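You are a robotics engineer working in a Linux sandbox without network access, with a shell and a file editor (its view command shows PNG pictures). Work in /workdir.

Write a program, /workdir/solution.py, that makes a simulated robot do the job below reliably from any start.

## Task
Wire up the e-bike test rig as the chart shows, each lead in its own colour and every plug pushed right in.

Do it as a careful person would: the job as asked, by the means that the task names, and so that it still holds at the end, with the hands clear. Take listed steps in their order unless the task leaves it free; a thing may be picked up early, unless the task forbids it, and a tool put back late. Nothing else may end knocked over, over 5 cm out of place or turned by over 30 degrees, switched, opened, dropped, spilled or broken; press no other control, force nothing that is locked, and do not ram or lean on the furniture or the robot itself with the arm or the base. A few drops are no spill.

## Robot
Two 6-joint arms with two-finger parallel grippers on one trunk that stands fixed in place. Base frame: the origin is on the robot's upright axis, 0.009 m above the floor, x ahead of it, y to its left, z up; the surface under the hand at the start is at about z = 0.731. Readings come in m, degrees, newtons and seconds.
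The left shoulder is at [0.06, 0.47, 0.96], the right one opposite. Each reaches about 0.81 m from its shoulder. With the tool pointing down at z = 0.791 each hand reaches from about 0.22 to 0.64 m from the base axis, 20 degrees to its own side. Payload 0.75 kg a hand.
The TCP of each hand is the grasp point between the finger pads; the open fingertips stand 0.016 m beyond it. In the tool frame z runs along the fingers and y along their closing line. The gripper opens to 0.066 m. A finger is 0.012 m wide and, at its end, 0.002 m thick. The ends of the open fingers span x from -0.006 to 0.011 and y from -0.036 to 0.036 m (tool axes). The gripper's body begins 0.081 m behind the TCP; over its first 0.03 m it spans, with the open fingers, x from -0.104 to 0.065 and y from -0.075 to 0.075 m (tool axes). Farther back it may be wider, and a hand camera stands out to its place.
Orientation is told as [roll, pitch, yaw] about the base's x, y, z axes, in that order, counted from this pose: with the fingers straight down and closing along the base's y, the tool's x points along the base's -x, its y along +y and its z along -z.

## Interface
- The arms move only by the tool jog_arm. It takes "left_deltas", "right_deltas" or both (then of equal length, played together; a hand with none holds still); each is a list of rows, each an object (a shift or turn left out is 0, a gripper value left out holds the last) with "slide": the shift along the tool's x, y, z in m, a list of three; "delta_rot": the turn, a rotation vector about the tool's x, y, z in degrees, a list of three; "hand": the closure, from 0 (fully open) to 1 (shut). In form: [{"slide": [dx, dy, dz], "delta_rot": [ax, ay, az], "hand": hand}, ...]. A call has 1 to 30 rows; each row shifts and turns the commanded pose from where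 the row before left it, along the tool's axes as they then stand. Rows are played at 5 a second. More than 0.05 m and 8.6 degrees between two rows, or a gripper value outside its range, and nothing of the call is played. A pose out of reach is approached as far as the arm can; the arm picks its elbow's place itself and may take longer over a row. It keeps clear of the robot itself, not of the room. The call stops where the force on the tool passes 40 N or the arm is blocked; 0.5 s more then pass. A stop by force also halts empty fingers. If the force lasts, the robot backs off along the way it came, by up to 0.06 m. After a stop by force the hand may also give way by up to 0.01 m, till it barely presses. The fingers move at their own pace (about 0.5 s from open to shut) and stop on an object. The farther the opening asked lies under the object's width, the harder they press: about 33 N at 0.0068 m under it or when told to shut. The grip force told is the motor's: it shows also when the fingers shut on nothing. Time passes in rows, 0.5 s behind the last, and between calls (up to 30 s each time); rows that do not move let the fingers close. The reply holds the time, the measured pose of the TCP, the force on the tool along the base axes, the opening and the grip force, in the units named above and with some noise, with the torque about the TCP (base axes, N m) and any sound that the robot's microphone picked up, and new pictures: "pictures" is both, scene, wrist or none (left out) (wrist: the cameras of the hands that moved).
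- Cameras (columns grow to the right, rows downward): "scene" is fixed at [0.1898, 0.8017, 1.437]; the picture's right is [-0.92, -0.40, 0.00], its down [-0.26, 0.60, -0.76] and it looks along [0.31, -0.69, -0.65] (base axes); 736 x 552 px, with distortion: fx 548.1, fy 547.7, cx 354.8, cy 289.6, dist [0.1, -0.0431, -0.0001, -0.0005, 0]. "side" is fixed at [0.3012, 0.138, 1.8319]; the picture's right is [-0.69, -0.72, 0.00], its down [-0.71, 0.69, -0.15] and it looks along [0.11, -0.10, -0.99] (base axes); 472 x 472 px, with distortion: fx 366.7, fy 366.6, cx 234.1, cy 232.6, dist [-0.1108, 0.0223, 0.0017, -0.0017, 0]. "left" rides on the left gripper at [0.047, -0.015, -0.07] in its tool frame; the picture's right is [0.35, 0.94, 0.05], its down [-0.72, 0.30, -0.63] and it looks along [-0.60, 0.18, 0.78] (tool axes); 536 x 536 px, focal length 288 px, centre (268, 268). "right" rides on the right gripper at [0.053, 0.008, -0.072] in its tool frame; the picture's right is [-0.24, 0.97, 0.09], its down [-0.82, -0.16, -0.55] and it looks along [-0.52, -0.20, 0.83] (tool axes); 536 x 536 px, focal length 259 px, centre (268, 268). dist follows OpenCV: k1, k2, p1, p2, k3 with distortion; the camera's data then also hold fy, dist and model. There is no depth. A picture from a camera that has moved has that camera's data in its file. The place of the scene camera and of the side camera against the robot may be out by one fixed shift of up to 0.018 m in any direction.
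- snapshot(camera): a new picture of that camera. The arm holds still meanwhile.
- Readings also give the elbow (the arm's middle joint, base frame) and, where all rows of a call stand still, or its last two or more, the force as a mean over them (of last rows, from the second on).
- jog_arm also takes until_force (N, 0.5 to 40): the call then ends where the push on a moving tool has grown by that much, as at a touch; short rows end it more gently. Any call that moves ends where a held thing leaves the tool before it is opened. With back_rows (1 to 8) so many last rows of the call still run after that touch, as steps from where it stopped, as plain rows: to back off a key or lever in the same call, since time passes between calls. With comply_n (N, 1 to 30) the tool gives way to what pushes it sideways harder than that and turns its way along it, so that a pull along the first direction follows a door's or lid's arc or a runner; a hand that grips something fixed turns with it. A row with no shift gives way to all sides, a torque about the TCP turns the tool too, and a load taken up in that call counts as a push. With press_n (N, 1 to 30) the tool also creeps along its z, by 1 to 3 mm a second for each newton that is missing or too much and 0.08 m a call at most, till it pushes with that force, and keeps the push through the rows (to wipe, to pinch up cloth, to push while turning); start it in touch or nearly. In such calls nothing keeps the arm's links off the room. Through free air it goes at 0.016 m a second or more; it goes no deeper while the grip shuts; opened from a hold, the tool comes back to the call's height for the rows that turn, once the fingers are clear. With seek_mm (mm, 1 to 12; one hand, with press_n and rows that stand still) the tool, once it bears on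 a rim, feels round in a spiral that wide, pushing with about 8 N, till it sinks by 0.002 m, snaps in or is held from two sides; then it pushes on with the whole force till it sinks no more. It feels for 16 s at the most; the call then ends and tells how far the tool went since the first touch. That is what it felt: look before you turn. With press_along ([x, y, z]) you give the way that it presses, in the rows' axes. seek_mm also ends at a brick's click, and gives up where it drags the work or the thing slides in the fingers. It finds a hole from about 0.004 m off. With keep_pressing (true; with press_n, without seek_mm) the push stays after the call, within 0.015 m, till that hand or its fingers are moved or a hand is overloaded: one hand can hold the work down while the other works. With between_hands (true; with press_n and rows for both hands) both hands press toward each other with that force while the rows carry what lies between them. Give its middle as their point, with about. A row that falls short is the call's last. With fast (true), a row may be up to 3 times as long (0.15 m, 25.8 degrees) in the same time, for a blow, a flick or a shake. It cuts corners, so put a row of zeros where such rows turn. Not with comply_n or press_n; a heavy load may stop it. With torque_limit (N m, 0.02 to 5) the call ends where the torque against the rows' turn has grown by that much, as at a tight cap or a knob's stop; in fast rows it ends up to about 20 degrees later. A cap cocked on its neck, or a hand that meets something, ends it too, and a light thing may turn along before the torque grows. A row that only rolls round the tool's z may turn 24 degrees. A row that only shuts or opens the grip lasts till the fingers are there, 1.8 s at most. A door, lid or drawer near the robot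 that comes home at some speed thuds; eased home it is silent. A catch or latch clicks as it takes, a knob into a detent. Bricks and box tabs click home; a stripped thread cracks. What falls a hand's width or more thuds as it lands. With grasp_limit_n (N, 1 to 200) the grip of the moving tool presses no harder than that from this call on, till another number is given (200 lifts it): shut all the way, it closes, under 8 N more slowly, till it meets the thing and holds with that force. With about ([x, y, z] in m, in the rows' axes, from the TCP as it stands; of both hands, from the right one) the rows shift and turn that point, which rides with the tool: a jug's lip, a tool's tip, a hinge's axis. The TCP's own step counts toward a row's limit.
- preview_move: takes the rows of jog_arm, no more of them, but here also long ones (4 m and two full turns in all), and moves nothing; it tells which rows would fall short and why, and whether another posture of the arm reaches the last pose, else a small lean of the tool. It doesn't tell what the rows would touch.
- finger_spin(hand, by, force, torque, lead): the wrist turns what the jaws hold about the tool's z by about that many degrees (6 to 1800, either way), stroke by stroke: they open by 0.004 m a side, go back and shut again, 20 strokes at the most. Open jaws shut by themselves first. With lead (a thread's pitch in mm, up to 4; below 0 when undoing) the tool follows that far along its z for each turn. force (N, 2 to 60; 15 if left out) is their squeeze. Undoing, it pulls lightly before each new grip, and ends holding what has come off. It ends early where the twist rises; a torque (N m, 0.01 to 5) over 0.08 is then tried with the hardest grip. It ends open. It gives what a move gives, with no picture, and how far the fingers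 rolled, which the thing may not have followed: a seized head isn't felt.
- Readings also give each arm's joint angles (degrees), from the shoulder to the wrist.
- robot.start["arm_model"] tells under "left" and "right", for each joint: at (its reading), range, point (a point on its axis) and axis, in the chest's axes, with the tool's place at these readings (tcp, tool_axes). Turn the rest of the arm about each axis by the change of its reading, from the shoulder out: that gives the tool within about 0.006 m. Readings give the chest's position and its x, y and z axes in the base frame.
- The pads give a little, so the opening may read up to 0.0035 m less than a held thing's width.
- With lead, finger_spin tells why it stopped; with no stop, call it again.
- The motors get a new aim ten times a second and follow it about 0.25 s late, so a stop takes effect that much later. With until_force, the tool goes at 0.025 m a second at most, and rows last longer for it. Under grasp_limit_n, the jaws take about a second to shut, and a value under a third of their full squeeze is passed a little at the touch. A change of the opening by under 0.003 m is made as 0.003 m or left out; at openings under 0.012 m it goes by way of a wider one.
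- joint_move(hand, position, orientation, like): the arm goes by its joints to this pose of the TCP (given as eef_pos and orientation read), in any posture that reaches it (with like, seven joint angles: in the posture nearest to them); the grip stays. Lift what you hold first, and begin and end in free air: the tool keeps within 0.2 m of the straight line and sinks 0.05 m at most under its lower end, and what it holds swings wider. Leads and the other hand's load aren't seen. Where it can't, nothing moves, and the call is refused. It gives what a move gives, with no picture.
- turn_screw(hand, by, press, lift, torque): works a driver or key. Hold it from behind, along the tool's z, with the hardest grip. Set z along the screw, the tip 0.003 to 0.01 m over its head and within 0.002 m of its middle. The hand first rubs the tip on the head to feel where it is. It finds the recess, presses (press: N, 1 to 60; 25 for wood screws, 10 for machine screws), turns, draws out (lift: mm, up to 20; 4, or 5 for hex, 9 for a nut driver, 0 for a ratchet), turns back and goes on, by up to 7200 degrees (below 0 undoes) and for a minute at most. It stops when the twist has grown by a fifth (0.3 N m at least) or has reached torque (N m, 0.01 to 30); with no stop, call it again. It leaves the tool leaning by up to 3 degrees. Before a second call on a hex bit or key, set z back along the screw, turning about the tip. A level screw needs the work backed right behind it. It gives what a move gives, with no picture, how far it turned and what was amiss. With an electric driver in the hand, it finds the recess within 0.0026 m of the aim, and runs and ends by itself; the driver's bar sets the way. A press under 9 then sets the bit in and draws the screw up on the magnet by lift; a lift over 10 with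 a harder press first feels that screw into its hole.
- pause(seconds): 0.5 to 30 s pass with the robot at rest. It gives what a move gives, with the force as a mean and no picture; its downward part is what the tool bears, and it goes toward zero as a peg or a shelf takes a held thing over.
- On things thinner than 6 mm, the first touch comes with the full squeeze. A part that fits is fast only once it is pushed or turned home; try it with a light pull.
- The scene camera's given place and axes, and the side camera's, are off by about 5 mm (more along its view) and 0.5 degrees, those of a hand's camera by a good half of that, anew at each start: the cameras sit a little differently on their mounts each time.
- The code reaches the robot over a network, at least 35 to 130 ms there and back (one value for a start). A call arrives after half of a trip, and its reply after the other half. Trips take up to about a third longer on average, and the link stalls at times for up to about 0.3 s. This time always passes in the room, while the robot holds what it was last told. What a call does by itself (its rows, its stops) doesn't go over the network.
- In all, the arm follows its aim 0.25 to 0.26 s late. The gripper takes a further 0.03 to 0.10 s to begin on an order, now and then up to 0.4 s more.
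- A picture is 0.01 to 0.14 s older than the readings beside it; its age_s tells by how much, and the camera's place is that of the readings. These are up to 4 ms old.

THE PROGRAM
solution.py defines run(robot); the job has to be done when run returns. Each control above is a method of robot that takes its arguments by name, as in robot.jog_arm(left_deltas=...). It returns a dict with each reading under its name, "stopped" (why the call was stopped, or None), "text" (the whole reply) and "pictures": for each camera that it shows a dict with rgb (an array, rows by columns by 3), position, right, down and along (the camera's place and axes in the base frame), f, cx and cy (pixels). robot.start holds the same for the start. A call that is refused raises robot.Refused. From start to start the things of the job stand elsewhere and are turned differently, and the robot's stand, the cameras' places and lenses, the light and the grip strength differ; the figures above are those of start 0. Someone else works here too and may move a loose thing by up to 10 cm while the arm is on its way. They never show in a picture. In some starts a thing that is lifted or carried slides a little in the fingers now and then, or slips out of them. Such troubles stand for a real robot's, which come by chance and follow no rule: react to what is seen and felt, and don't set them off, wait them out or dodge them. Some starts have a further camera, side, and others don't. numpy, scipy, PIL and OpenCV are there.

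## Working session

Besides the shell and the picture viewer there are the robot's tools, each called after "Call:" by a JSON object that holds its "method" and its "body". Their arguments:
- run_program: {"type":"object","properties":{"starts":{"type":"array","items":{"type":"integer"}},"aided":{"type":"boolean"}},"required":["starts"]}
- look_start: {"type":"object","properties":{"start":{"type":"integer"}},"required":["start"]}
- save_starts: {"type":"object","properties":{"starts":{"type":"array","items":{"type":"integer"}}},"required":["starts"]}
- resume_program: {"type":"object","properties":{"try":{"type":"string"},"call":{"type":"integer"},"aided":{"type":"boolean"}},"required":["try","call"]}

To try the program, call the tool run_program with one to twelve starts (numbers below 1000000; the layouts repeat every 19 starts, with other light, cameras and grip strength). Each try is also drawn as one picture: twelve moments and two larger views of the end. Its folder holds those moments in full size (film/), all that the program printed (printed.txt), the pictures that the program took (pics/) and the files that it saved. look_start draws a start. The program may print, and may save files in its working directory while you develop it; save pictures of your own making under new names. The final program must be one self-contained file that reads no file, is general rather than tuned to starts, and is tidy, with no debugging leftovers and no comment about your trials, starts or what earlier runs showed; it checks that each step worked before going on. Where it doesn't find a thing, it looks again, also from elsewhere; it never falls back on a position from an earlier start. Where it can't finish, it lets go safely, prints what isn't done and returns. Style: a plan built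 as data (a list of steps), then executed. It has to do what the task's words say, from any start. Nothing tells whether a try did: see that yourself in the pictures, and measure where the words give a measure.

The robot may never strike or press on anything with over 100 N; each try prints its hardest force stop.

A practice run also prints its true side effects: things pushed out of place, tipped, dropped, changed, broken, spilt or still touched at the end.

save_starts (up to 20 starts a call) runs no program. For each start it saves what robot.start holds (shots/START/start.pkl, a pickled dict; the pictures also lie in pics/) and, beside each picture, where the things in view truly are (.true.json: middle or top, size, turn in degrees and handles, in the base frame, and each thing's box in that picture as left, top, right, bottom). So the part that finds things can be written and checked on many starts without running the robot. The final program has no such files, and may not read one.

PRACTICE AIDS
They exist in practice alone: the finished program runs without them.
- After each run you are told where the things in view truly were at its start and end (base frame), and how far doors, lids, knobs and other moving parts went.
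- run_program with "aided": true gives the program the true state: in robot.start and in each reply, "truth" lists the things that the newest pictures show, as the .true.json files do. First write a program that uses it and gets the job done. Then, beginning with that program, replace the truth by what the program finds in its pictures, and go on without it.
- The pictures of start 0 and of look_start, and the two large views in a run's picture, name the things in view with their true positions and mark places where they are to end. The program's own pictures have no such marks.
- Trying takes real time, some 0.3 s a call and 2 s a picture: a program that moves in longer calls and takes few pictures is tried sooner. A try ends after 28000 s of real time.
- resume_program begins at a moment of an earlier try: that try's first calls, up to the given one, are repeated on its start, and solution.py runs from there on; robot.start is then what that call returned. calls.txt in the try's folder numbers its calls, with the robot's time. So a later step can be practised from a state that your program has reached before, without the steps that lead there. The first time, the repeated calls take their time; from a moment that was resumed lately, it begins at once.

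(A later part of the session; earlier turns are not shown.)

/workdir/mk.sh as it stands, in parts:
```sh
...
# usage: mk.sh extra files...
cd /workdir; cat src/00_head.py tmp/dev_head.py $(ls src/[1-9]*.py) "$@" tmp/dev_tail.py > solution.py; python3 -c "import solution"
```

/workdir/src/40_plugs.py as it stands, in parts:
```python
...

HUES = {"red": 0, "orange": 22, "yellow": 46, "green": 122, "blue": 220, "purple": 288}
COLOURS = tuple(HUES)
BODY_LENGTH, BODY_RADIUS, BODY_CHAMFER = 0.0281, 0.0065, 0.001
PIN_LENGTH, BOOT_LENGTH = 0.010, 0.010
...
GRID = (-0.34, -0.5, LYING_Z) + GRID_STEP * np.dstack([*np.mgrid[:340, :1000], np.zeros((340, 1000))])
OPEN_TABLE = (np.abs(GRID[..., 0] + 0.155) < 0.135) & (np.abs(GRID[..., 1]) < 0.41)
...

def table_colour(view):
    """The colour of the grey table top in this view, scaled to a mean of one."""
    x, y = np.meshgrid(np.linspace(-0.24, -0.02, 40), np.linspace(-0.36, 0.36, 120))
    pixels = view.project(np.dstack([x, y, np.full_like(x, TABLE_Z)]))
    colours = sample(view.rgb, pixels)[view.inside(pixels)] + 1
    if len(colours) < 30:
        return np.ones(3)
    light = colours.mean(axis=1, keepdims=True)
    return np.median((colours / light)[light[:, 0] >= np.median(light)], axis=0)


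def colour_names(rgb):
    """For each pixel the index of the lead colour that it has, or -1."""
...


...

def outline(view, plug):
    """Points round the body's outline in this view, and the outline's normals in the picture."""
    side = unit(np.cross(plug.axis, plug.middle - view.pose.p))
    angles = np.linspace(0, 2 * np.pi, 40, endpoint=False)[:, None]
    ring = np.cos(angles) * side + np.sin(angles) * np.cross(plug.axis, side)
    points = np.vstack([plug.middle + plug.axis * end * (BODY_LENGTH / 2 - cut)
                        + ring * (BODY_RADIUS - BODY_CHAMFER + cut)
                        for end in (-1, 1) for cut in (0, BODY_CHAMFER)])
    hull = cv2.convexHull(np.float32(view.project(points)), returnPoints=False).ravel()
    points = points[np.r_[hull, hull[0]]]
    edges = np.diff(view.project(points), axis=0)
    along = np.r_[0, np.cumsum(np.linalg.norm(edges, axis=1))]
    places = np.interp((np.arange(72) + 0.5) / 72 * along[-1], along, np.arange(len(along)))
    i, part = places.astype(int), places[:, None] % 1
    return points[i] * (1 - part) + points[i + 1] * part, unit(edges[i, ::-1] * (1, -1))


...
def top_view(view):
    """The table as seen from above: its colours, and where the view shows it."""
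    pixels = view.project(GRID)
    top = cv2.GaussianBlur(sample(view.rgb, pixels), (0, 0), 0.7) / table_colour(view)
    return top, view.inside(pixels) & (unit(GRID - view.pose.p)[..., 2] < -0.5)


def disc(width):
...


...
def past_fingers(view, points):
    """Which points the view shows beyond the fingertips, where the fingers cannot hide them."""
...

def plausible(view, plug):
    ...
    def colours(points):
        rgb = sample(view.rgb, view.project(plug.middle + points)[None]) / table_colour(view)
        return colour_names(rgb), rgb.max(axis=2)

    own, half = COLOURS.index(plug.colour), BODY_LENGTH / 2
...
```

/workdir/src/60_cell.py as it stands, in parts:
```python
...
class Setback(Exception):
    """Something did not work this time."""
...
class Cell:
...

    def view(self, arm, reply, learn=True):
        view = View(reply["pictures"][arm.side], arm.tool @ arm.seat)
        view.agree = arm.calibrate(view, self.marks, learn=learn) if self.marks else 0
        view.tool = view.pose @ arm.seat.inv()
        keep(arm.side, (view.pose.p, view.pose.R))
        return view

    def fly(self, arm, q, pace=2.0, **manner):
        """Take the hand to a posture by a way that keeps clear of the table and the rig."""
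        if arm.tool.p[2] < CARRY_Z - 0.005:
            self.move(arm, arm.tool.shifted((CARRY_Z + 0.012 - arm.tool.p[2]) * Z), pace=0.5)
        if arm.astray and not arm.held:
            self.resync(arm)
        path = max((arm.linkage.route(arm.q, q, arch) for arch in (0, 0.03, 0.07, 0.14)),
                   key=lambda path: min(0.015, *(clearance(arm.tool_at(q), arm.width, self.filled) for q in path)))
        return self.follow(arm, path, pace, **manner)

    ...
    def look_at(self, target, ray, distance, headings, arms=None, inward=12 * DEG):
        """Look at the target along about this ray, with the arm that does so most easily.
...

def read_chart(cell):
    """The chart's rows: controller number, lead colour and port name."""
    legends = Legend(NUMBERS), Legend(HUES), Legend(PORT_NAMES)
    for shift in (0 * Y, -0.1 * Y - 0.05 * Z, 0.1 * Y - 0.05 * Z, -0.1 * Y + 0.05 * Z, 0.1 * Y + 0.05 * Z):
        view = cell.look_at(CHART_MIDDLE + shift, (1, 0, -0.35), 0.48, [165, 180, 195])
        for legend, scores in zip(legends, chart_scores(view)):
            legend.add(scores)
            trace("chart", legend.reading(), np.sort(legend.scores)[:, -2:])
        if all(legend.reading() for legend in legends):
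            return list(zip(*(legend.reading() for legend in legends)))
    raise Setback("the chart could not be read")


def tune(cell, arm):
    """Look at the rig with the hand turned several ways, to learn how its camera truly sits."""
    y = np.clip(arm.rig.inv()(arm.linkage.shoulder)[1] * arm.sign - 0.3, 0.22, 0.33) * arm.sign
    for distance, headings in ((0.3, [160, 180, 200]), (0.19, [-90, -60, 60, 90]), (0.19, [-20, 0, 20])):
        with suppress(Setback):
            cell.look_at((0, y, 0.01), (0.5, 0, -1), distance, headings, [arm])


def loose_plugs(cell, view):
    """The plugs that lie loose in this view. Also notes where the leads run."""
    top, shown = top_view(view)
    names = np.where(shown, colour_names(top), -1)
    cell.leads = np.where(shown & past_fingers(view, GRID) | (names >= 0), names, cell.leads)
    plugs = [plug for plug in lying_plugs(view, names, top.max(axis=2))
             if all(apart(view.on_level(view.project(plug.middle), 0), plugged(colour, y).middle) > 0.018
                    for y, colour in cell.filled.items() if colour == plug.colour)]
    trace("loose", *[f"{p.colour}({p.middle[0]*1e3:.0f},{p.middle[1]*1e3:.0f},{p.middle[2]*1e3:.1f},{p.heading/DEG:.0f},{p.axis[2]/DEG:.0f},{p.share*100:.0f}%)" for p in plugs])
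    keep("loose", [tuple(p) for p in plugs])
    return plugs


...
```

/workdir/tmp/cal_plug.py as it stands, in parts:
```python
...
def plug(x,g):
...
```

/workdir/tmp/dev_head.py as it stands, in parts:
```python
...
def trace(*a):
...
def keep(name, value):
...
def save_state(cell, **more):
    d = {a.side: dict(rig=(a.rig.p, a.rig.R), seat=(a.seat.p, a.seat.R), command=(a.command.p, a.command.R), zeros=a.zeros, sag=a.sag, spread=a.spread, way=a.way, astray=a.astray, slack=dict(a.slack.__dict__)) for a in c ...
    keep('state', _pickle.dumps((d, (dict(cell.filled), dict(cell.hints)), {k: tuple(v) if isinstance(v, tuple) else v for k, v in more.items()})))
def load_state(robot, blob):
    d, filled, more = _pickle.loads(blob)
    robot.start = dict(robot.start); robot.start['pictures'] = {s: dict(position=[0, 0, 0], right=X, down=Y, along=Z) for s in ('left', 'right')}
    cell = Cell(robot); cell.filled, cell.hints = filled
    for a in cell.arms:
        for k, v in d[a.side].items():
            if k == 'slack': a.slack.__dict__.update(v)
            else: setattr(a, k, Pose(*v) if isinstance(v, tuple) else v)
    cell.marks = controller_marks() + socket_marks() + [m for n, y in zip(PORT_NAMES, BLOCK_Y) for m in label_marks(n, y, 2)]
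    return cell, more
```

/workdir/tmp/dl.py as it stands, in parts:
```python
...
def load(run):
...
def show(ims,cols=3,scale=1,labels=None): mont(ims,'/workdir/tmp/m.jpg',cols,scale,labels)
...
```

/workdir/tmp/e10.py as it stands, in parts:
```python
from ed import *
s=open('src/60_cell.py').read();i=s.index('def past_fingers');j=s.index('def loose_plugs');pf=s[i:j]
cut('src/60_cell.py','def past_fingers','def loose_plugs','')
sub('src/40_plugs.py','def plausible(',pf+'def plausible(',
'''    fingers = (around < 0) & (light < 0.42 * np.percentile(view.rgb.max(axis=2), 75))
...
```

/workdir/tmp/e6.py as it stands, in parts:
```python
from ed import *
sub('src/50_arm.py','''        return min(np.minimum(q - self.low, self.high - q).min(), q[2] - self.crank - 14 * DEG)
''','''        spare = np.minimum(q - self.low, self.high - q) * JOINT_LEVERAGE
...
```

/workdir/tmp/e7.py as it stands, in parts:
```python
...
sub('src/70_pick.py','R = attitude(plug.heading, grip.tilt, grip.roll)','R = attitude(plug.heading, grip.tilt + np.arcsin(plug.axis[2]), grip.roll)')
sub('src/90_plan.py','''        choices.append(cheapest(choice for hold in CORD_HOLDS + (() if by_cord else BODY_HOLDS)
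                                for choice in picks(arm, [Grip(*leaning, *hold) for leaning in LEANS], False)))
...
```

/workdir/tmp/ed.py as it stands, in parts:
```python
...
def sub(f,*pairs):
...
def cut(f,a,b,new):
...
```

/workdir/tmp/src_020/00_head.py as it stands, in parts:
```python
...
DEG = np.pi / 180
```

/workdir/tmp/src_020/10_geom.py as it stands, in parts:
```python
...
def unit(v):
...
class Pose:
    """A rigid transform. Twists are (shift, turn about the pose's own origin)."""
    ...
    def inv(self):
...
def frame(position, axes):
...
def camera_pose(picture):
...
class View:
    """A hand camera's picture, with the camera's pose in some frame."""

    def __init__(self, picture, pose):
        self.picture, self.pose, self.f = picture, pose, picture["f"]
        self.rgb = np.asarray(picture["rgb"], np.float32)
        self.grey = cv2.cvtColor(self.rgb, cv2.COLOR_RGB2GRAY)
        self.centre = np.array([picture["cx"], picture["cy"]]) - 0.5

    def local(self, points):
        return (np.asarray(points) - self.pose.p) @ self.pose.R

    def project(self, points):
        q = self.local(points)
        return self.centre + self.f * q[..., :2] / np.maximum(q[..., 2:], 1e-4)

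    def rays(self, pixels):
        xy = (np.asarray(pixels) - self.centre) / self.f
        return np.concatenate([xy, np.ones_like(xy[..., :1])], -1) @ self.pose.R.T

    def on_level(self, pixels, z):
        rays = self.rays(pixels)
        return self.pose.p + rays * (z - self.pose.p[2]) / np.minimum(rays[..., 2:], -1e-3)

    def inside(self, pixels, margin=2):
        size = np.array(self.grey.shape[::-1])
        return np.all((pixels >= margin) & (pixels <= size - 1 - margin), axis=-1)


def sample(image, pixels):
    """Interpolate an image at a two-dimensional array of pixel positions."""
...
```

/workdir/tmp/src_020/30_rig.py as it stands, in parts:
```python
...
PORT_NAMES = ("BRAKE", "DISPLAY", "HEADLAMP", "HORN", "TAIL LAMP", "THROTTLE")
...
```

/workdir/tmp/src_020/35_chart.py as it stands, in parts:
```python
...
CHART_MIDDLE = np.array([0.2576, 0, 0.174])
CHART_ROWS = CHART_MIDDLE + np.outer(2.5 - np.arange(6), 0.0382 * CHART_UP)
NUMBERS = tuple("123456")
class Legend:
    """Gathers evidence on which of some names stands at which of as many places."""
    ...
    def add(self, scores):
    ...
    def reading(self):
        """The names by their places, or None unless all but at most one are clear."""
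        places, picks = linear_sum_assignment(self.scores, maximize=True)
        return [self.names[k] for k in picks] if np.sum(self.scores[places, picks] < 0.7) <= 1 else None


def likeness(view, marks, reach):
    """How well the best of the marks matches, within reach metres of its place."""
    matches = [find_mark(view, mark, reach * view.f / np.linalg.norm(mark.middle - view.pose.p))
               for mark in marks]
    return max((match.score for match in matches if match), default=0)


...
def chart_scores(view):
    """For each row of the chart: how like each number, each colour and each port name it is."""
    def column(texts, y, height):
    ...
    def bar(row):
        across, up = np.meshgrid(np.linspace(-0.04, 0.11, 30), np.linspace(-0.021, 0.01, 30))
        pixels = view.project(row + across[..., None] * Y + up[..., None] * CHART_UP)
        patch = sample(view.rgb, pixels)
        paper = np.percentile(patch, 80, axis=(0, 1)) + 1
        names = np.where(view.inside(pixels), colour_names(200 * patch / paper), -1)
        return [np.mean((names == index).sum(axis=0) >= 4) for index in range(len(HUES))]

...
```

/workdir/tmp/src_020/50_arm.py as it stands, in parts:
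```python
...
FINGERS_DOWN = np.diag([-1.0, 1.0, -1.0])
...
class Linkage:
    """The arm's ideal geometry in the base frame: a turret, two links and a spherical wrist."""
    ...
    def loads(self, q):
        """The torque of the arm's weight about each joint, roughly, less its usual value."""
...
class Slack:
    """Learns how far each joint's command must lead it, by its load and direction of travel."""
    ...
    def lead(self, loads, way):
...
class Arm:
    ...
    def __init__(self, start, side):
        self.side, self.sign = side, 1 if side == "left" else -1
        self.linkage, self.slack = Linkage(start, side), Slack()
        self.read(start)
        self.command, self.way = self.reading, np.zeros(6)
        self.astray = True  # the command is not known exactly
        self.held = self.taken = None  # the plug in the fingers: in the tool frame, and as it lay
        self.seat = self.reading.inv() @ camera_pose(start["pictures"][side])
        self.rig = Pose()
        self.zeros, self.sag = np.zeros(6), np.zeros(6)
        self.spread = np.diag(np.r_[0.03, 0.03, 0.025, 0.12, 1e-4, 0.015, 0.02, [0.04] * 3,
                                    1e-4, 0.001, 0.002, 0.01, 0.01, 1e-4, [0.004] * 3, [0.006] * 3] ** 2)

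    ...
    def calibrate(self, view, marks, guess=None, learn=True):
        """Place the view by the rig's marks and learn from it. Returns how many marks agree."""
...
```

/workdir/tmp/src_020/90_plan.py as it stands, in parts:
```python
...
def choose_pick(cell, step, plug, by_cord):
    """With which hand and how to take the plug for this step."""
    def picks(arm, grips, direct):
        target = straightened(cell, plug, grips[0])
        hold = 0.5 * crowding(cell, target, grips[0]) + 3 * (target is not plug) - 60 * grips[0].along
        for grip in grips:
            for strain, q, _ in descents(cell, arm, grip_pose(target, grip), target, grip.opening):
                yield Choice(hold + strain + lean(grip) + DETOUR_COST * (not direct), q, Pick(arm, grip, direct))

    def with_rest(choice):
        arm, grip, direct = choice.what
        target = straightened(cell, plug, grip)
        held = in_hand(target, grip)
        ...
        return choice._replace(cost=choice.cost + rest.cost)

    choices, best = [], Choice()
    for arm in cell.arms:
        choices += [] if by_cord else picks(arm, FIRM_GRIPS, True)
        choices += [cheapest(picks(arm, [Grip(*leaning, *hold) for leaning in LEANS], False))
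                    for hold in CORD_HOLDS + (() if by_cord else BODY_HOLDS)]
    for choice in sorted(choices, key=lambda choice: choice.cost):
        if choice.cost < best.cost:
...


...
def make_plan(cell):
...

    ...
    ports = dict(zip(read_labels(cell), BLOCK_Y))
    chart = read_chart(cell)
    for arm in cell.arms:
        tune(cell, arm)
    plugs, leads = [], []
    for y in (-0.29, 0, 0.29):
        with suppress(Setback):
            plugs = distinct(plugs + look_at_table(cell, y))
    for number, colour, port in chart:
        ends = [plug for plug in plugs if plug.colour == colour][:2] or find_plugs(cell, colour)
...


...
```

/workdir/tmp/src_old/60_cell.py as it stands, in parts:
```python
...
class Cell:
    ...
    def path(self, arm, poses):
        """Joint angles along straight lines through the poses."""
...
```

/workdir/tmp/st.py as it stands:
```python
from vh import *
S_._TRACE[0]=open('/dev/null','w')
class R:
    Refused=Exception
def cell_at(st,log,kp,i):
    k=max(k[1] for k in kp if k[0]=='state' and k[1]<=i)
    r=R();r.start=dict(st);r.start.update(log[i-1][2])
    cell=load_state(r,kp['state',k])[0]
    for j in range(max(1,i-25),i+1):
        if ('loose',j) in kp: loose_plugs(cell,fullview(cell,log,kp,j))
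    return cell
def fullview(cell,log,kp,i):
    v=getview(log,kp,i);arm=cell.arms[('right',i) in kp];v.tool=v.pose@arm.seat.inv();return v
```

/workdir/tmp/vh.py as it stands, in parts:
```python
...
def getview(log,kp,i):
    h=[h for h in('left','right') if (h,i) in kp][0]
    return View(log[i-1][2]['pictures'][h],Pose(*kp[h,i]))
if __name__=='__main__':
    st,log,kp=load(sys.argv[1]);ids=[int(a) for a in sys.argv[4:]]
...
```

```bash
cd /workdir/tmp && cat > e1.py <<'E'
from ed import *
f='src/40_plugs.py'
sub(f,'''HUES = {"red": 0, "orange": 22, "yellow": 46, "green": 122, "blue": 220, "purple": 288}
COLOURS = tuple(HUES)
''','''COLOURS = ("red", "orange", "yellow", "green", "blue", "purple")
HUES = np.array([2, 24, 48, 126, 223, 284])  # degrees
HUE_DRIFT = np.array([1, 0.5, 0.3, 0, 0, 0])  # cameras differ most in their reds
''')
cut(f,'def table_colour(view):','def outline(view, plug):','''def hues_of(rgb, least_saturation=0.42):
    """The pixels' hues; not a number where they are too dull for a lead."""
    hue, saturation, value = cv2.split(cv2.cvtColor(np.float32(rgb), cv2.COLOR_RGB2HSV))
    return np.where((saturation > least_saturation) & (saturation * value > 24), hue, np.nan)


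def hue_gaps(hues, others):
    return np.abs((np.subtract.outer(hues, others) + 180) % 360 - 180)


class Palette:
    """Learns how a camera shows the grey table and the leads on it."""

    def __init__(self):
        self.greys, self.counts = [], np.ones(360)
        self.white, self.hues = np.ones(3, np.float32), HUES

    def learn(self, view):
        points = GRID[::2, ::2]
        pixels = view.project(points)
        shown = OPEN_TABLE[::2, ::2] & view.inside(pixels) & past_fingers(view, points)
        colours = sample(view.rgb, pixels)[shown] + 1
        if len(colours) > 2000:
            self.greys.append(np.median(colours / colours.mean(axis=1, keepdims=True), axis=0))
            self.white = np.median(self.greys, axis=0)
            self.counts += np.histogram(hues_of(colours[None] / self.white, 0.55), 360, (0, 360))[0]
            drifts = np.arange(-13, 14)
            options = HUES + np.outer(drifts, HUE_DRIFT)
            support = np.exp(-(hue_gaps(options, np.arange(360) + 0.5) / 6) ** 2) @ self.counts
            self.hues = options[np.argmax(np.sqrt(support).sum(axis=1) * (1 - (drifts / 50) ** 2))]

    def names(self, rgb):
        """For each pixel the index of the lead colour that it has, or -1."""
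        gaps = hue_gaps(hues_of(rgb), self.hues)
        return np.where(gaps.min(-1) < 36, gaps.argmin(-1), -1)


def chroma_of(view, plug):
    """How strongly each pixel has the plug's own colour, and not that of another lead."""
    index = COLOURS.index(plug.colour)
    body = view.colours(plug.middle + np.outer(np.linspace(-0.012, 0.012, 15), plug.axis))
    body = body[view.palette.names(body) == index]
    if not len(body):
        return np.zeros_like(view.grey)
    own = unit(np.median(body - body.mean(axis=1, keepdims=True), axis=0))
    leeway = np.tan(np.sort(hue_gaps(HUES[index], HUES))[1] * DEG / 2)
    strength, stray = view.rgb @ own, np.abs(view.rgb @ np.cross(own, unit(np.ones(3))))
    return np.float32(strength - np.clip(4 * (stray - leeway * strength - 3), 0, np.maximum(strength, 0)))


''')
sub(f,''', (0, 0), 0.7) / table_colour(view)
''',''', (0, 0), 0.7)
''','''        rgb = sample(view.rgb, view.project(plug.middle + points)[None]) / table_colour(view)
        return colour_names(rgb), rgb.max(axis=2)
''','''        rgb = view.colours(plug.middle + points)
        return view.palette.names(rgb), rgb.max(axis=2)
''')
sub('src/10_geom.py','''    """A hand camera's picture, with the camera's pose in some frame."""

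    def __init__(self, picture, pose):
        self.picture, self.pose, self.f = picture, pose, picture["f"]
''','''    """A hand camera's picture, with the poses of the camera and of its hand."""

    def __init__(self, picture, pose, seat, palette):
        self.pose, self.seat, self.palette, self.f = pose, seat, palette, picture["f"]
''','''picture["cy"]]) - 0.5

''','''picture["cy"]]) - 0.5
        self.agree = 0  # how many of the rig's marks bear the pose out

    @property
    def tool(self):
        return self.pose @ self.seat.inv()

''','''    def rays(self, pixels):''','''    def colours(self, points):
        return sample(self.rgb, self.project(points)[None])

    def rays(self, pixels):''')
sub('src/50_arm.py','''self.linkage, self.slack = Linkage(start, side), Slack()''','''self.linkage, self.slack, self.palette = Linkage(start, side), Slack(), Palette()''')
f='src/60_cell.py'
cut(f,'    def view(self, arm, reply','    def fly(','''    def view(self, arm, reply, learn=True):
        view = View(reply["pictures"][arm.side], arm.tool @ arm.seat, arm.seat, arm.palette)
        if self.marks:
            view.agree = arm.calibrate(view, self.marks, learn=learn)
            arm.palette.learn(view)
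            view.rgb /= arm.palette.white
        keep(arm.side, (view.pose.p, view.pose.R)); keep("looks", (arm.seat.p, arm.seat.R, arm.palette.white, arm.palette.hues))
        return view

''')
sub(f,'colour_names(top)','view.palette.names(top)')
cut(f,'def read_chart(cell):','def tune(','''def read_chart(cell):
    """The chart's rows: controller number, lead colour and port name."""
    legends = Legend(NUMBERS), Legend(COLOURS), Legend(PORT_NAMES)
    for y, z in ((0, 0.04), (-0.1, -0.02), (0.1, -0.02), (-0.1, 0.1), (0.1, 0.1), (-0.25, 0.04), (0.25, 0.04)):
        with suppress(Setback):
            view = cell.look_at(CHART_MIDDLE + (0, y, z), (1, 0, -0.35), 0.48, [165, 180, 195])
            for legend, scores in zip(legends, chart_scores(view)):
                legend.add(scores)
                trace("chart", legend.reading(), np.sort(legend.scores)[:, -2:])
        if all(legend.reading() for legend in legends):
            return list(zip(*(legend.reading() for legend in legends)))
    raise Setback("the chart could not be read")


''')
f='src/35_chart.py'
cut(f,'''        """The names by their places, or None''','def likeness','''        """The names by their places; None if two of them are unclear or might as well be swapped."""
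        _, picks = linear_sum_assignment(self.scores, maximize=True)
        chosen = self.scores[:, picks]
        losses = np.diag(chosen)[:, None] - chosen + np.eye(len(picks))
        clear = np.sum(np.diag(chosen) < 0.65) <= 1 and np.min(losses + losses.T) > 0.1
        return [self.names[k] for k in picks] if clear else None


''')
cut(f,'''        paper = np.percentile''',None,'''        patch *= 200 / (np.percentile(patch, 80, axis=(0, 1)) + 1)
        coloured = view.inside(pixels) & np.isfinite(hues_of(patch))
        cover = np.mean(coloured.sum(axis=0) >= 4)
        hue = hues_of([[np.median(patch[coloured], axis=0)]], 0).item() if cover else np.nan
        return cover * np.nan_to_num(np.exp(-(hue_gaps(hue, view.palette.hues) / 35) ** 2))

    in_order = 0.03 * np.eye(len(NUMBERS))
    return (column(NUMBERS, 0.159, 0.024) + in_order, [bar(row) for row in CHART_ROWS],
            column(PORT_NAMES, -0.13, 0.02))
''')
sub('src/90_plan.py','''    chart = read_chart(cell)
    for arm in cell.arms:
        tune(cell, arm)
    plugs, leads = [], []
''','''    for arm in cell.arms:
        tune(cell, arm)
    plugs, leads = [], []
''','for number, colour, port in chart:','for number, colour, port in read_chart(cell):')
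sub('tmp/dev_head.py',"slack=dict(a.slack.__dict__))","slack=dict(a.slack.__dict__), palette=dict(a.palette.__dict__))","if k == 'slack': a.slack.__dict__.update(v)","if k in ('slack', 'palette'): getattr(a, k).__dict__.update(v)")
sub('tmp/vh.py','''    return View(log[i-1][2]['pictures'][h],Pose(*kp[h,i]))
''','''    if ('looks',i) in kp:
        p,R,w,hu=kp['looks',i];seat=Pose(p,R);pal=Palette();pal.white,pal.hues=w,hu
    else:
        ks=[k[1] for k in kp if k[0]=='state']
        if ks: seat=Pose(*pickle.loads(kp['state',max([k for k in ks if k<=i] or [min(ks)])])[0][h]['seat'])
        else:
            r=log[i-1][2];seat=Pose(r[h+'_eef_pos'],Rotation.from_euler('xyz',r[h+'_orientation'],degrees=True).as_matrix()@FINGERS_DOWN).inv()@camera_pose(r['pictures'][h])
        if ('pal'+h,0) not in kp:
            pal=Palette()
            for j in [k[1] for k in kp if k[0]==h and k[1]>2][:25]: pal.learn(View(log[j-1][2]['pictures'][h],Pose(*kp[h,j]),seat,pal))
            kp['pal'+h,0]=pal
        pal=kp['pal'+h,0]
    v=View(log[i-1][2]['pictures'][h],Pose(*kp[h,i]),seat,pal);v.rgb/=pal.white;return v
''')
sub('tmp/st.py',"v=getview(log,kp,i);arm=cell.arms[('right',i) in kp];v.tool=v.pose@arm.seat.inv();return v","return getview(log,kp,i)")
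E
python3 e1.py && cd /workdir && ./mk.sh tmp/full.py && grep -n "table_colour\|colour_names\|view.picture" src/* ; cd tmp; cat > t30.py <<'E'
from st import *
np.set_printoptions(precision=2)
for d in sorted(glob.glob('/workdir/runs/'+sys.argv[1])):
    ids=sorted({int(l.split()[0][1:]) for l in open(d+'/trace.txt') if ' chart ' in l})
    st,log,kp=load(d)
    for i in ids[:2]:
        v=getview(log,kp,i);o=[]
        for names,sc in zip((NUMBERS,COLOURS,PORT_NAMES),chart_scores(v)):
            L=Legend(names);L.add(sc);_,p=linear_sum_assignment(L.scores,maximize=True);c=L.scores[:,p];lo=np.diag(c)[:,None]-c+np.eye(6)
            o.append(f"{''.join(n[0] for n in L.reading() or '------')} {np.sort(np.diag(c))[:2]} {(lo+lo.T).min():.2f}")
        print(d[-11:],i,v.palette.white,v.palette.hues[0],*o)
E
python3 t30.py '019*'; python3 t30.py '020*'; python3 t30.py '015*'
```

```text
019_start10 11 [1.08 1.02 0.91] 4.0 123456 [0.9  0.91] 0.23 yrpgob [0.94 0.99] 0.60 HBTDTH [0.86 0.86] 0.72
019_start16 11 [1.07 1.03 0.89] 6.0 123456 [0.84 0.86] 0.24 yrpgob [0.97 0.99] 0.59 HBTDTH [0.89 0.91] 0.80
019_start20 9 [1.16 1.01 0.83] 0.0 123456 [0.88 0.92] 0.24 yrpgob [0.97 0.97] 0.76 HBTDTH [0.87 0.93] 0.82
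019_start28 13 [1.07 1.03 0.91] -3.0 123456 [0.69 0.92] 0.22 yrpgob [0.94 0.97] 0.78 HBTDTH [0.84 0.92] 0.83
019_start34 11 [1.14 0.99 0.87] -2.0 123456 [0.92 0.92] 0.21 yrpgob [0.94 0.99] 0.65 HBTDTH [0.88 0.88] 0.73
019_start37 11 [1.06 1.04 0.9 ] 2.0 123456 [0.93 0.95] 0.25 yrpgob [0.92 0.97] 0.71 HBTDTH [0.9 0.9] 0.82
/020_start0 9 [1.06 1.09 0.85] 0.0 123456 [0.92 0.95] 0.25 yrpgob [0.98 0.98] 0.64 HBTDTH [0.   0.84] 0.42
020_start20 7 [1.16 1.01 0.83] -1.0 123456 [0.92 0.93] 0.26 yrpgob [0.96 0.98] 0.77 HBTDTH [0.87 0.91] 0.81
020_start38 7 [1.09 1.06 0.85] 6.0 123456 [0.92 0.93] 0.23 yrpgob [0.95 0.96] 0.42 HBTDTH [0.85 0.86] 0.83
/020_start7 8 [1.04 1.03 0.92] -1.0 ------ [0.   0.32] 0.04 yrpgob [0.79 0.89] 0.81 HBTDTH [0.85 0.91] 0.93
/020_start7 9 [1.04 1.03 0.92] -1.0 ------ [0.   0.03] 0.02 yrpgob [0.87 0.9 ] 0.79 HBTDTH [0.89 0.92] 0.95
/015_start0 9 [1.07 1.09 0.84] 0.0 123456 [0.94 0.94] 0.25 yrpgob [0.97 0.98] 0.63 HBTDTH [0.   0.72] 0.40
015_start13 11 [1.06 1.05 0.89] 7.0 123456 [0.03 0.91] 0.20 yrpgob [0.96 0.99] 0.63 HBTDTH [0.9  0.93] 0.83
/015_start3 11 [1.16 0.99 0.86] -4.0 123456 [0.93 0.95] 0.23 yrpgob [0.95 0.97] 0.66 HBTDTH [0.88 0.92] 0.84
/015_start4 9 [1.09 0.99 0.92] 6.0 123456 [0.93 0.93] 0.25 yrpgob [0.95 0.98] 0.59 HBTDTH [0.88 0.94] 0.81
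```

```bash
cd /workdir/tmp && cat > e2.py <<'E'
from ed import *
f='src/40_plugs.py'
sub(f,'''HUE_DRIFT = np.array([1, 0.5, 0.3, 0, 0, 0])  # cameras differ most in their reds
''','''HUE_BORDERS = np.array([13, 36, 80, 175, 252, 330])
''','''    """Learns how a camera shows the grey table and the leads on it."""''','''    """Learns how a camera shows the grey table, and which hues lie between those of the leads."""''',
'self.white, self.hues = np.ones(3, np.float32), HUES','self.white, self.borders = np.ones(3, np.float32), HUE_BORDERS')
cut(f,'            drifts = np.arange','    def names(','''            shifts = np.arange(-9, 10)
            near = np.exp(-(hue_gaps(HUE_BORDERS[:, None] + shifts, np.arange(360) + 0.5) / 5) ** 2)
            crowds = np.log(near @ self.counts / self.counts.sum() + 0.001)
            self.borders = HUE_BORDERS + shifts[np.argmin(crowds + (shifts / 7) ** 2, axis=1)]

''')
sub(f,'''        gaps = hue_gaps(hues_of(rgb), self.hues)
        return np.where(gaps.min(-1) < 36, gaps.argmin(-1), -1)
''','''        hues = hues_of(rgb)
        return np.where(np.isnan(hues), -1, np.digitize(hues, self.borders) % len(COLOURS))
''')
sub('src/35_chart.py','view.palette.hues','HUES')
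sub('src/60_cell.py','arm.palette.hues','arm.palette.borders')
sub('tmp/vh.py','pal.white,pal.hues','pal.white,pal.borders')
sub('tmp/t30.py','v.palette.hues[0]','v.palette.borders[:2]')
E
python3 e2.py && cd /workdir && ./mk.sh tmp/full.py; cd tmp; python3 t30.py '020*' | cut -c1-120
cat > t31.py <<'E'
from st import *
ims=[];lab=[]
for d in sorted(glob.glob('/workdir/runs/020*'))+sorted(glob.glob('/workdir/runs/015*'))[1:]+sorted(glob.glob('/workdir/runs/019*'))[:5]:
    st,log,kp=load(d)
    for h in('left','right'):
        i=[k[1] for k in kp if k[0]==h][-1];p=getview(log,kp,i).palette
        im=np.full((90,300,3),255,np.uint8);c=np.sqrt(np.roll(p.counts,25)[:100]);c=c/c.max()*85
        for x in range(100): cv2.rectangle(im,(3*x,89),(3*x+2,89-int(c[x])),(90,90,90),-1)
        for b in p.borders[:2]: cv2.line(im,(3*int(b+25),0),(3*int(b+25),90),(0,0,255),1)
        ims.append(im);lab.append(d[-7:]+h[0])
show(ims,4,1,lab)
E
python3 t31.py
```

```text
/020_start0 9 [1.06 1.09 0.85] [10 34] 123456 [0.92 0.95] 0.25 yrpgob [0.98 0.98] 0.63 HBTDTH [0.   0.84] 0.42
020_start20 7 [1.16 1.01 0.83] [11 33] 123456 [0.92 0.93] 0.26 yrpgob [0.96 0.98] 0.73 HBTDTH [0.87 0.91] 0.81
020_start38 7 [1.09 1.06 0.85] [15 34] 123456 [0.92 0.93] 0.23 yrpgob [0.89 0.96] 0.41 HBTDTH [0.85 0.86] 0.83
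/020_start7 8 [1.04 1.03 0.92] [ 9 34] ------ [0.   0.32] 0.04 yrpgob [0.79 0.89] 0.73 HBTDTH [0.85 0.91] 0.93
/020_start7 9 [1.04 1.03 0.92] [ 9 34] ------ [0.   0.03] 0.02 yrpgob [0.87 0.9 ] 0.70 HBTDTH [0.89 0.92] 0.95Traceback (most recent call last):
  File "/workdir/tmp/t31.py", line 6, in <module>
    i=[k[1] for k in kp if k[0]==h][-1];p=getview(log,kp,i).palette
      ~~~~~~~~~~~~~~~~~~~~~~~~~~~~~^^^^
IndexError: list index out of range
```

View /workdir/tmp/m.jpg

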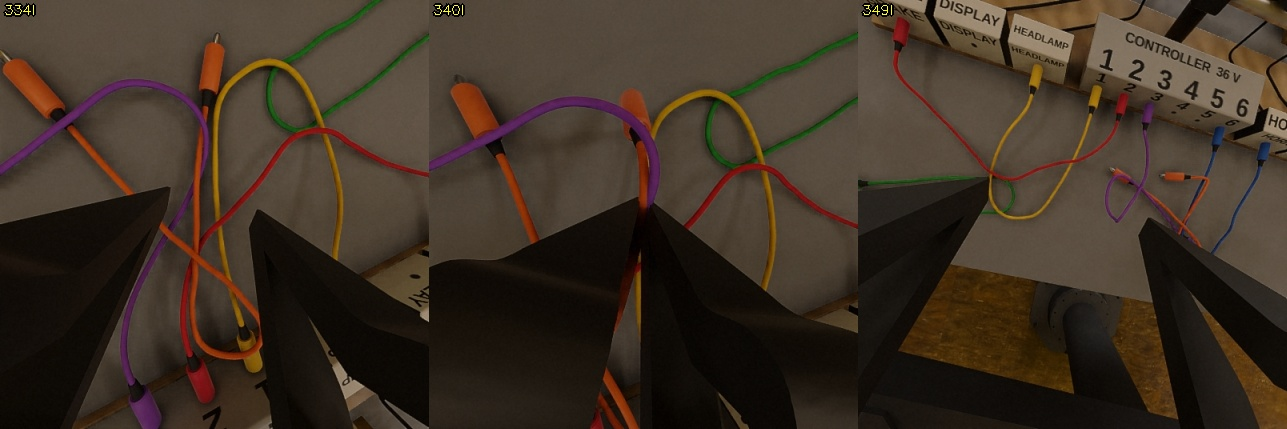

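```bash
cd /workdir/tmp && sed -i "s/^        i=\[k\[1\]/        if not any(k[0]==h for k in kp): continue\n        i=[k[1]/" t31.py && python3 t31.py
```

```text
(no output)
```

View /workdir/tmp/m.jpg

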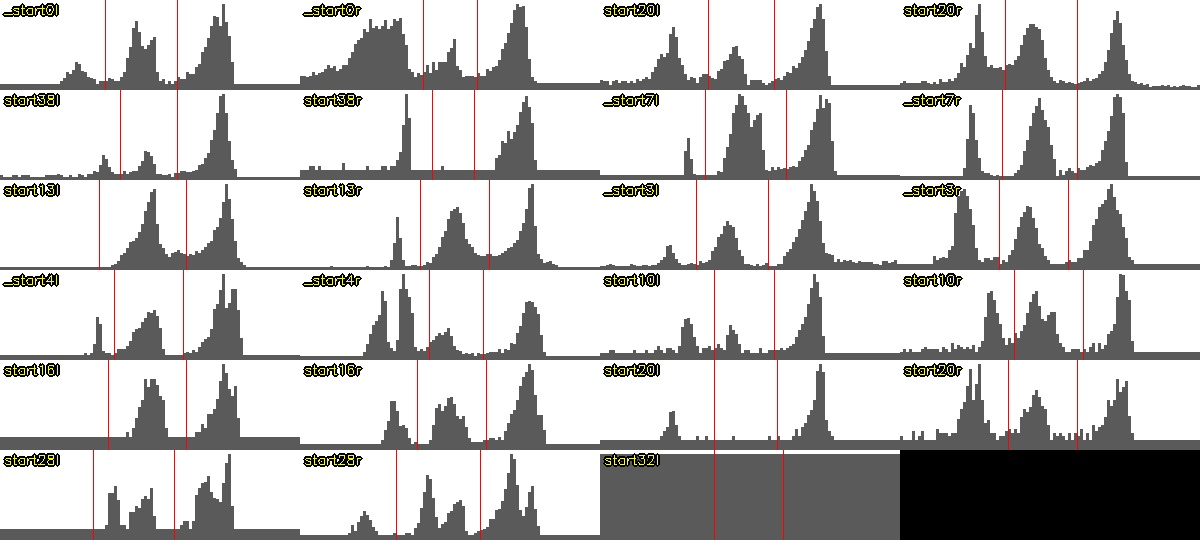

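```bash
cd /workdir/tmp && cat > t32.py <<'E'
from st import *
ims=[];lab=[]
for run,h,lo,hi in (('015_start4','right',8,13),('015_start4','right',0,4),('015_start4','left',6,10),('019_start28','right',15,20),('019_start28','right',26,31),('019_start28','left',10,15)):
    st,log,kp=load(run);best=[]
    for i in [k[1] for k in kp if k[0]==h and k[1]>2][:25]:
        v=getview(log,kp,i);px=v.project(GRID);sh=OPEN_TABLE&v.inside(px)&past_fingers(v,GRID)
        hu=hues_of(sample(v.rgb,px),.55);best.append((np.sum(sh&(hu>lo)&(hu<hi)),i))
    n,i=max(best);v=getview(log,kp,i);hu=hues_of(v.rgb,.55);im=bgr(v.rgb);m=np.uint8((hu>lo)&(hu<hi));m=cv2.morphologyEx(m,cv2.MORPH_OPEN,np.ones((2,2)));im[(cv2.dilate(m,disc(7))-cv2.dilate(m,disc(5)))>0]=(255,255,0);ims.append(im);lab.append(f'{run[-7:]}{h[0]} {lo}-{hi} #{i}')
show(ims,3,.75,lab)
E
python3 t32.py
```

```text
(no output)
```

View /workdir/tmp/m.jpg

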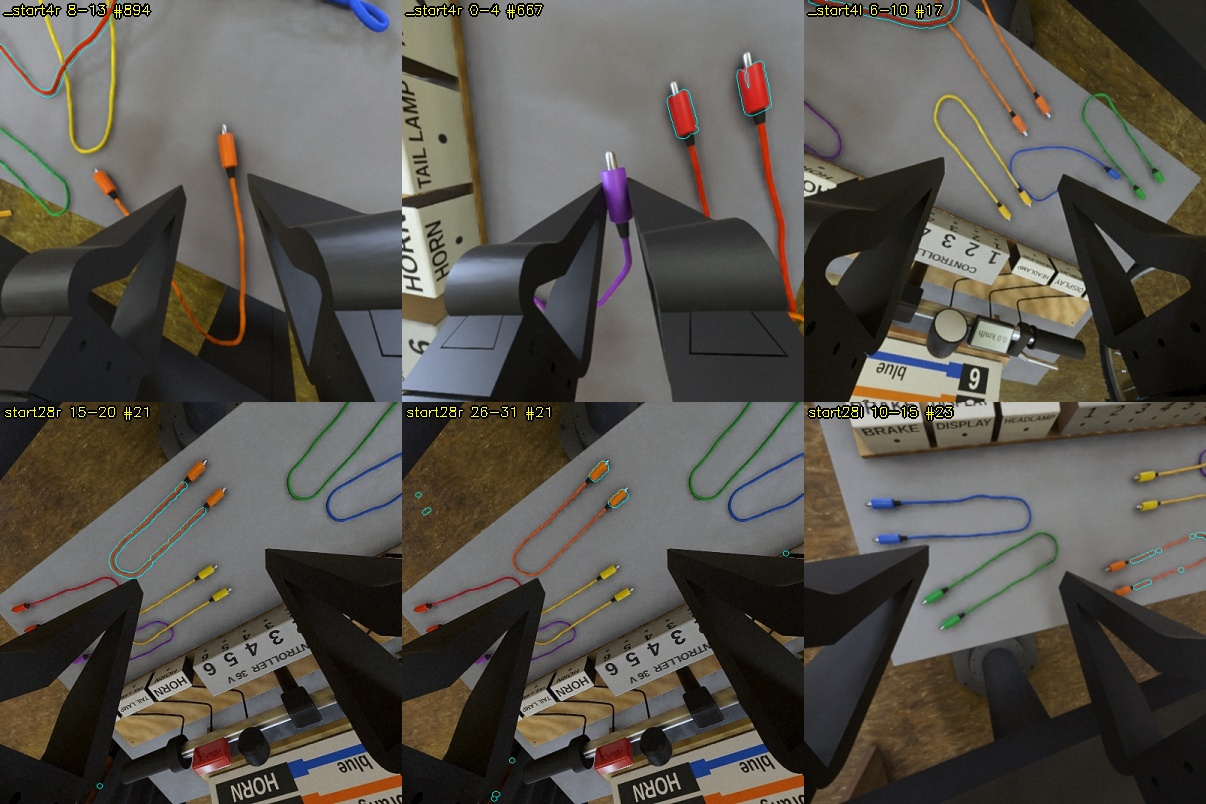

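```bash
cd /workdir/tmp && ls ../shots | wc -l; ls ../shots/5 ../shots/5/pics; python3 -c "
import json;d=json.load(open('/workdir/shots/5/pics/000_left.true.json'));print(str(d)[:700])"
```

```text
62
../shots/5:
pics
start.pkl

../shots/5/pics:
000_left.json
000_left.png
000_left.true.json
000_right.json
000_right.png
000_right.true.json
000_scene.json
000_scene.png
000_scene.true.json
000_side.json
000_side.png
000_side.true.json
{'time_s': 0.0, 'things': [{'name': 'yellow lead', 'centre': [0.514, 0.109, 0.739], 'corners': [[0.488, 0.209, 0.743], [0.498, 0.024, 0.738], [0.538, 0.034, 0.738], [0.536, 0.21, 0.743]], 'top_z': 0.743, 'box': [110, 174, 247, 247]}, {'name': 'yellow plug', 'centre': [0.488, 0.231, 0.743], 'size': [0.013, 0.012, 0.048], 'yaw': 2.0, 'tilt': 90, 'foot_top_z': [0.736, 0.749], 'box': [246, 217, 278, 231]}, {'name': 'yellow plug', 'centre': [0.536, 0.232, 0.743], 'size': [0.013, 0.012, 0.048], 'yaw': -179.0, 'tilt': 90, 'foot_top_z': [0.736, 0.749], 'box': [237, 245, 267, 258]}, {'name': 'red lead', 'centre': [0.312, -0.127, 0.739], 'corners': [[0.27, -0.052, 0.738], [0.312, -0.23, 0.743], [0.359
```

```bash
cd /workdir/tmp && cat > t33.py <<'E'
from dl import *
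np.set_printoptions(precision=1)
R=[]
for d in glob.glob('/workdir/shots/*'):
  for cam in('left','right'):
    f=f'{d}/pics/000_{cam}'
    if not os.path.exists(f+'.true.json'): continue
    im=np.float32(cv2.imread(f+'.png')[...,::-1]);H={c:[] for c in COLOURS[:3]}
    for t in json.load(open(f+'.true.json'))['things']:
        c=t['name'].split()[0]
        if t['name'].endswith('plug') and c in H:
            l,tp,r,b=t['box'];p=im[max(tp,0):b,max(l,0):r];a=im[max(tp-8,0):b+8,max(l-8,0):r+8].reshape(-1,3)+1
            if p.size<200: continue
            w=np.median(a/a.mean(1,keepdims=True),0)
            if w[2]<.7: continue
            h=hues_of(p/w,.55);h=(h+180)%360-180;m=cv2.erode(np.uint8(np.abs(h-HUES[COLOURS.index(c)])<25),np.ones((3,3)))>0
            if m.sum()>10: H[c].append(np.median(h[m]))
    R.append([np.mean(H[c]) if H[c] else np.nan for c in H]+[np.ptp(H[c]) if H[c] else np.nan for c in H])
R=np.array(R);print(len(R));print(np.nanpercentile(R,[0,5,50,95,100],axis=0))
ok=np.isfinite(R[:,:2]).all(1);print(sorted((round(a),round(b)) for a,b in R[ok,:2]));print(np.polyfit(R[ok,0],R[ok,1],1))
ok=np.isfinite(R[:,1:3]).all(1);print(np.percentile(R[ok,2]-R[ok,1],[0,5,50,100]),np.polyfit(R[ok,1],R[ok,2],1))
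E
python3 t33.py
```

```text
Traceback (most recent call last):
  File "/workdir/tmp/t33.py", line 12, in <module>
    l,tp,r,b=t['box'];p=im[max(tp,0):b,max(l,0):r];a=im[max(tp-8,0):b+8,max(l-8,0):r+8].reshape(-1,3)+1
             ~^^^^^^^
KeyError: 'box'
```

```bash
cd /workdir/tmp && sed -i "s/and c in H:/and c in H and 'box' in t:/" t33.py; python3 t33.py
```

```text
124
[[-6.5 18.2 44.1  0.   0.   0. ]
 [-4.8 19.5 46.2  0.   0.   0. ]
 [ 2.8 25.9 50.1  0.3  0.4  0.4]
 [ 9.2 30.6 54.1  1.   1.2  2.5]
 [11.4 32.5 56.3  1.9  3.5  8. ]]
[(-7, 19), (-6, 19), (-4, 18), (-4, 24), (-4, 25), (-3, 21), (-3, 21), (-3, 23), (-2, 23), (-2, 25), (-1, 24), (-1, 25), (0, 25), (0, 25), (2, 25), (2, 25), (2, 26), (2, 26), (2, 28), (3, 25), (3, 25), (3, 26), (3, 28), (4, 28), (5, 25), (5, 27), (5, 27), (6, 25), (6, 27), (6, 29), (6, 32), (7, 28), (7, 29), (7, 29), (8, 27), (8, 29), (9, 26), (9, 28), (9, 28), (9, 29), (9, 29), (9, 32), (11, 30), (11, 31)]
[ 0.6 24.2]
[20.2 21.7 24.1 28.3] [ 0.6 33.5]
```

```bash
cd /workdir/tmp && cat > e3.py <<'E'
from ed import *
f='src/40_plugs.py'
sub(f,'''HUES = np.array([2, 24, 48, 126, 223, 284])  # degrees
HUE_BORDERS = np.array([13, 36, 80, 175, 252, 330])
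''','''HUES = np.array([2, 25, 49, 126, 223, 284])  # degrees
HUE_DRIFT = np.array([1, 0.6, 0.35, 0, 0, 0])  # cameras differ most in their reds
''')
cut(f,'class Palette:','def chroma_of','''class Palette:
    """Learns how a camera shows the grey table and the plugs on it."""

    def __init__(self):
        self.greys, self.counts = [], np.full(360, 0.01)
        self.white, self.hues = np.ones(3, np.float32), HUES

    def learn(self, view):
        pixels = view.project(GRID)
        top, shown = sample(view.rgb, pixels) + 1, OPEN_TABLE & view.inside(pixels) & past_fingers(view, GRID)
        if shown.mean() < 0.02:
            return
        self.greys.append(np.median(top[shown] / top[shown].mean(axis=1, keepdims=True), axis=0))
        self.white = np.median(self.greys, axis=0)
        hues = hues_of(top / self.white, 0.55)
        bodies = cv2.erode(np.uint8(shown & np.isfinite(hues)), disc(11)) > 0
        self.counts += np.histogram(hues[bodies], 360, (0, 360))[0] / max(bodies.sum() / 300, 1)
        drifts = np.arange(-13, 14)
        options = HUES + np.outer(drifts, HUE_DRIFT)
        support = np.exp(-(hue_gaps(options, np.arange(360) + 0.5) / 7) ** 2) @ self.counts
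        self.hues = options[np.argmax(np.sqrt(support) @ HUE_DRIFT * (1 - (drifts / 30) ** 2))]

    def names(self, rgb):
        """For each pixel the index of the lead colour that it has, or -1."""
        gaps = hue_gaps(hues_of(rgb), self.hues)
        return np.where(gaps.min(-1) < 36, gaps.argmin(-1), -1)


''')
sub('src/60_cell.py','arm.palette.borders','arm.palette.hues')
sub('tmp/vh.py','pal.white,pal.borders','pal.white,pal.hues')
sub('tmp/t30.py','v.palette.borders[:2]','v.palette.hues[0]')
sub('tmp/t31.py','p.borders[:2]','p.hues[:3]')
E
python3 e3.py && cd /workdir && ./mk.sh tmp/full.py; cd tmp; python3 t31.py
```

```text
(no output)
```

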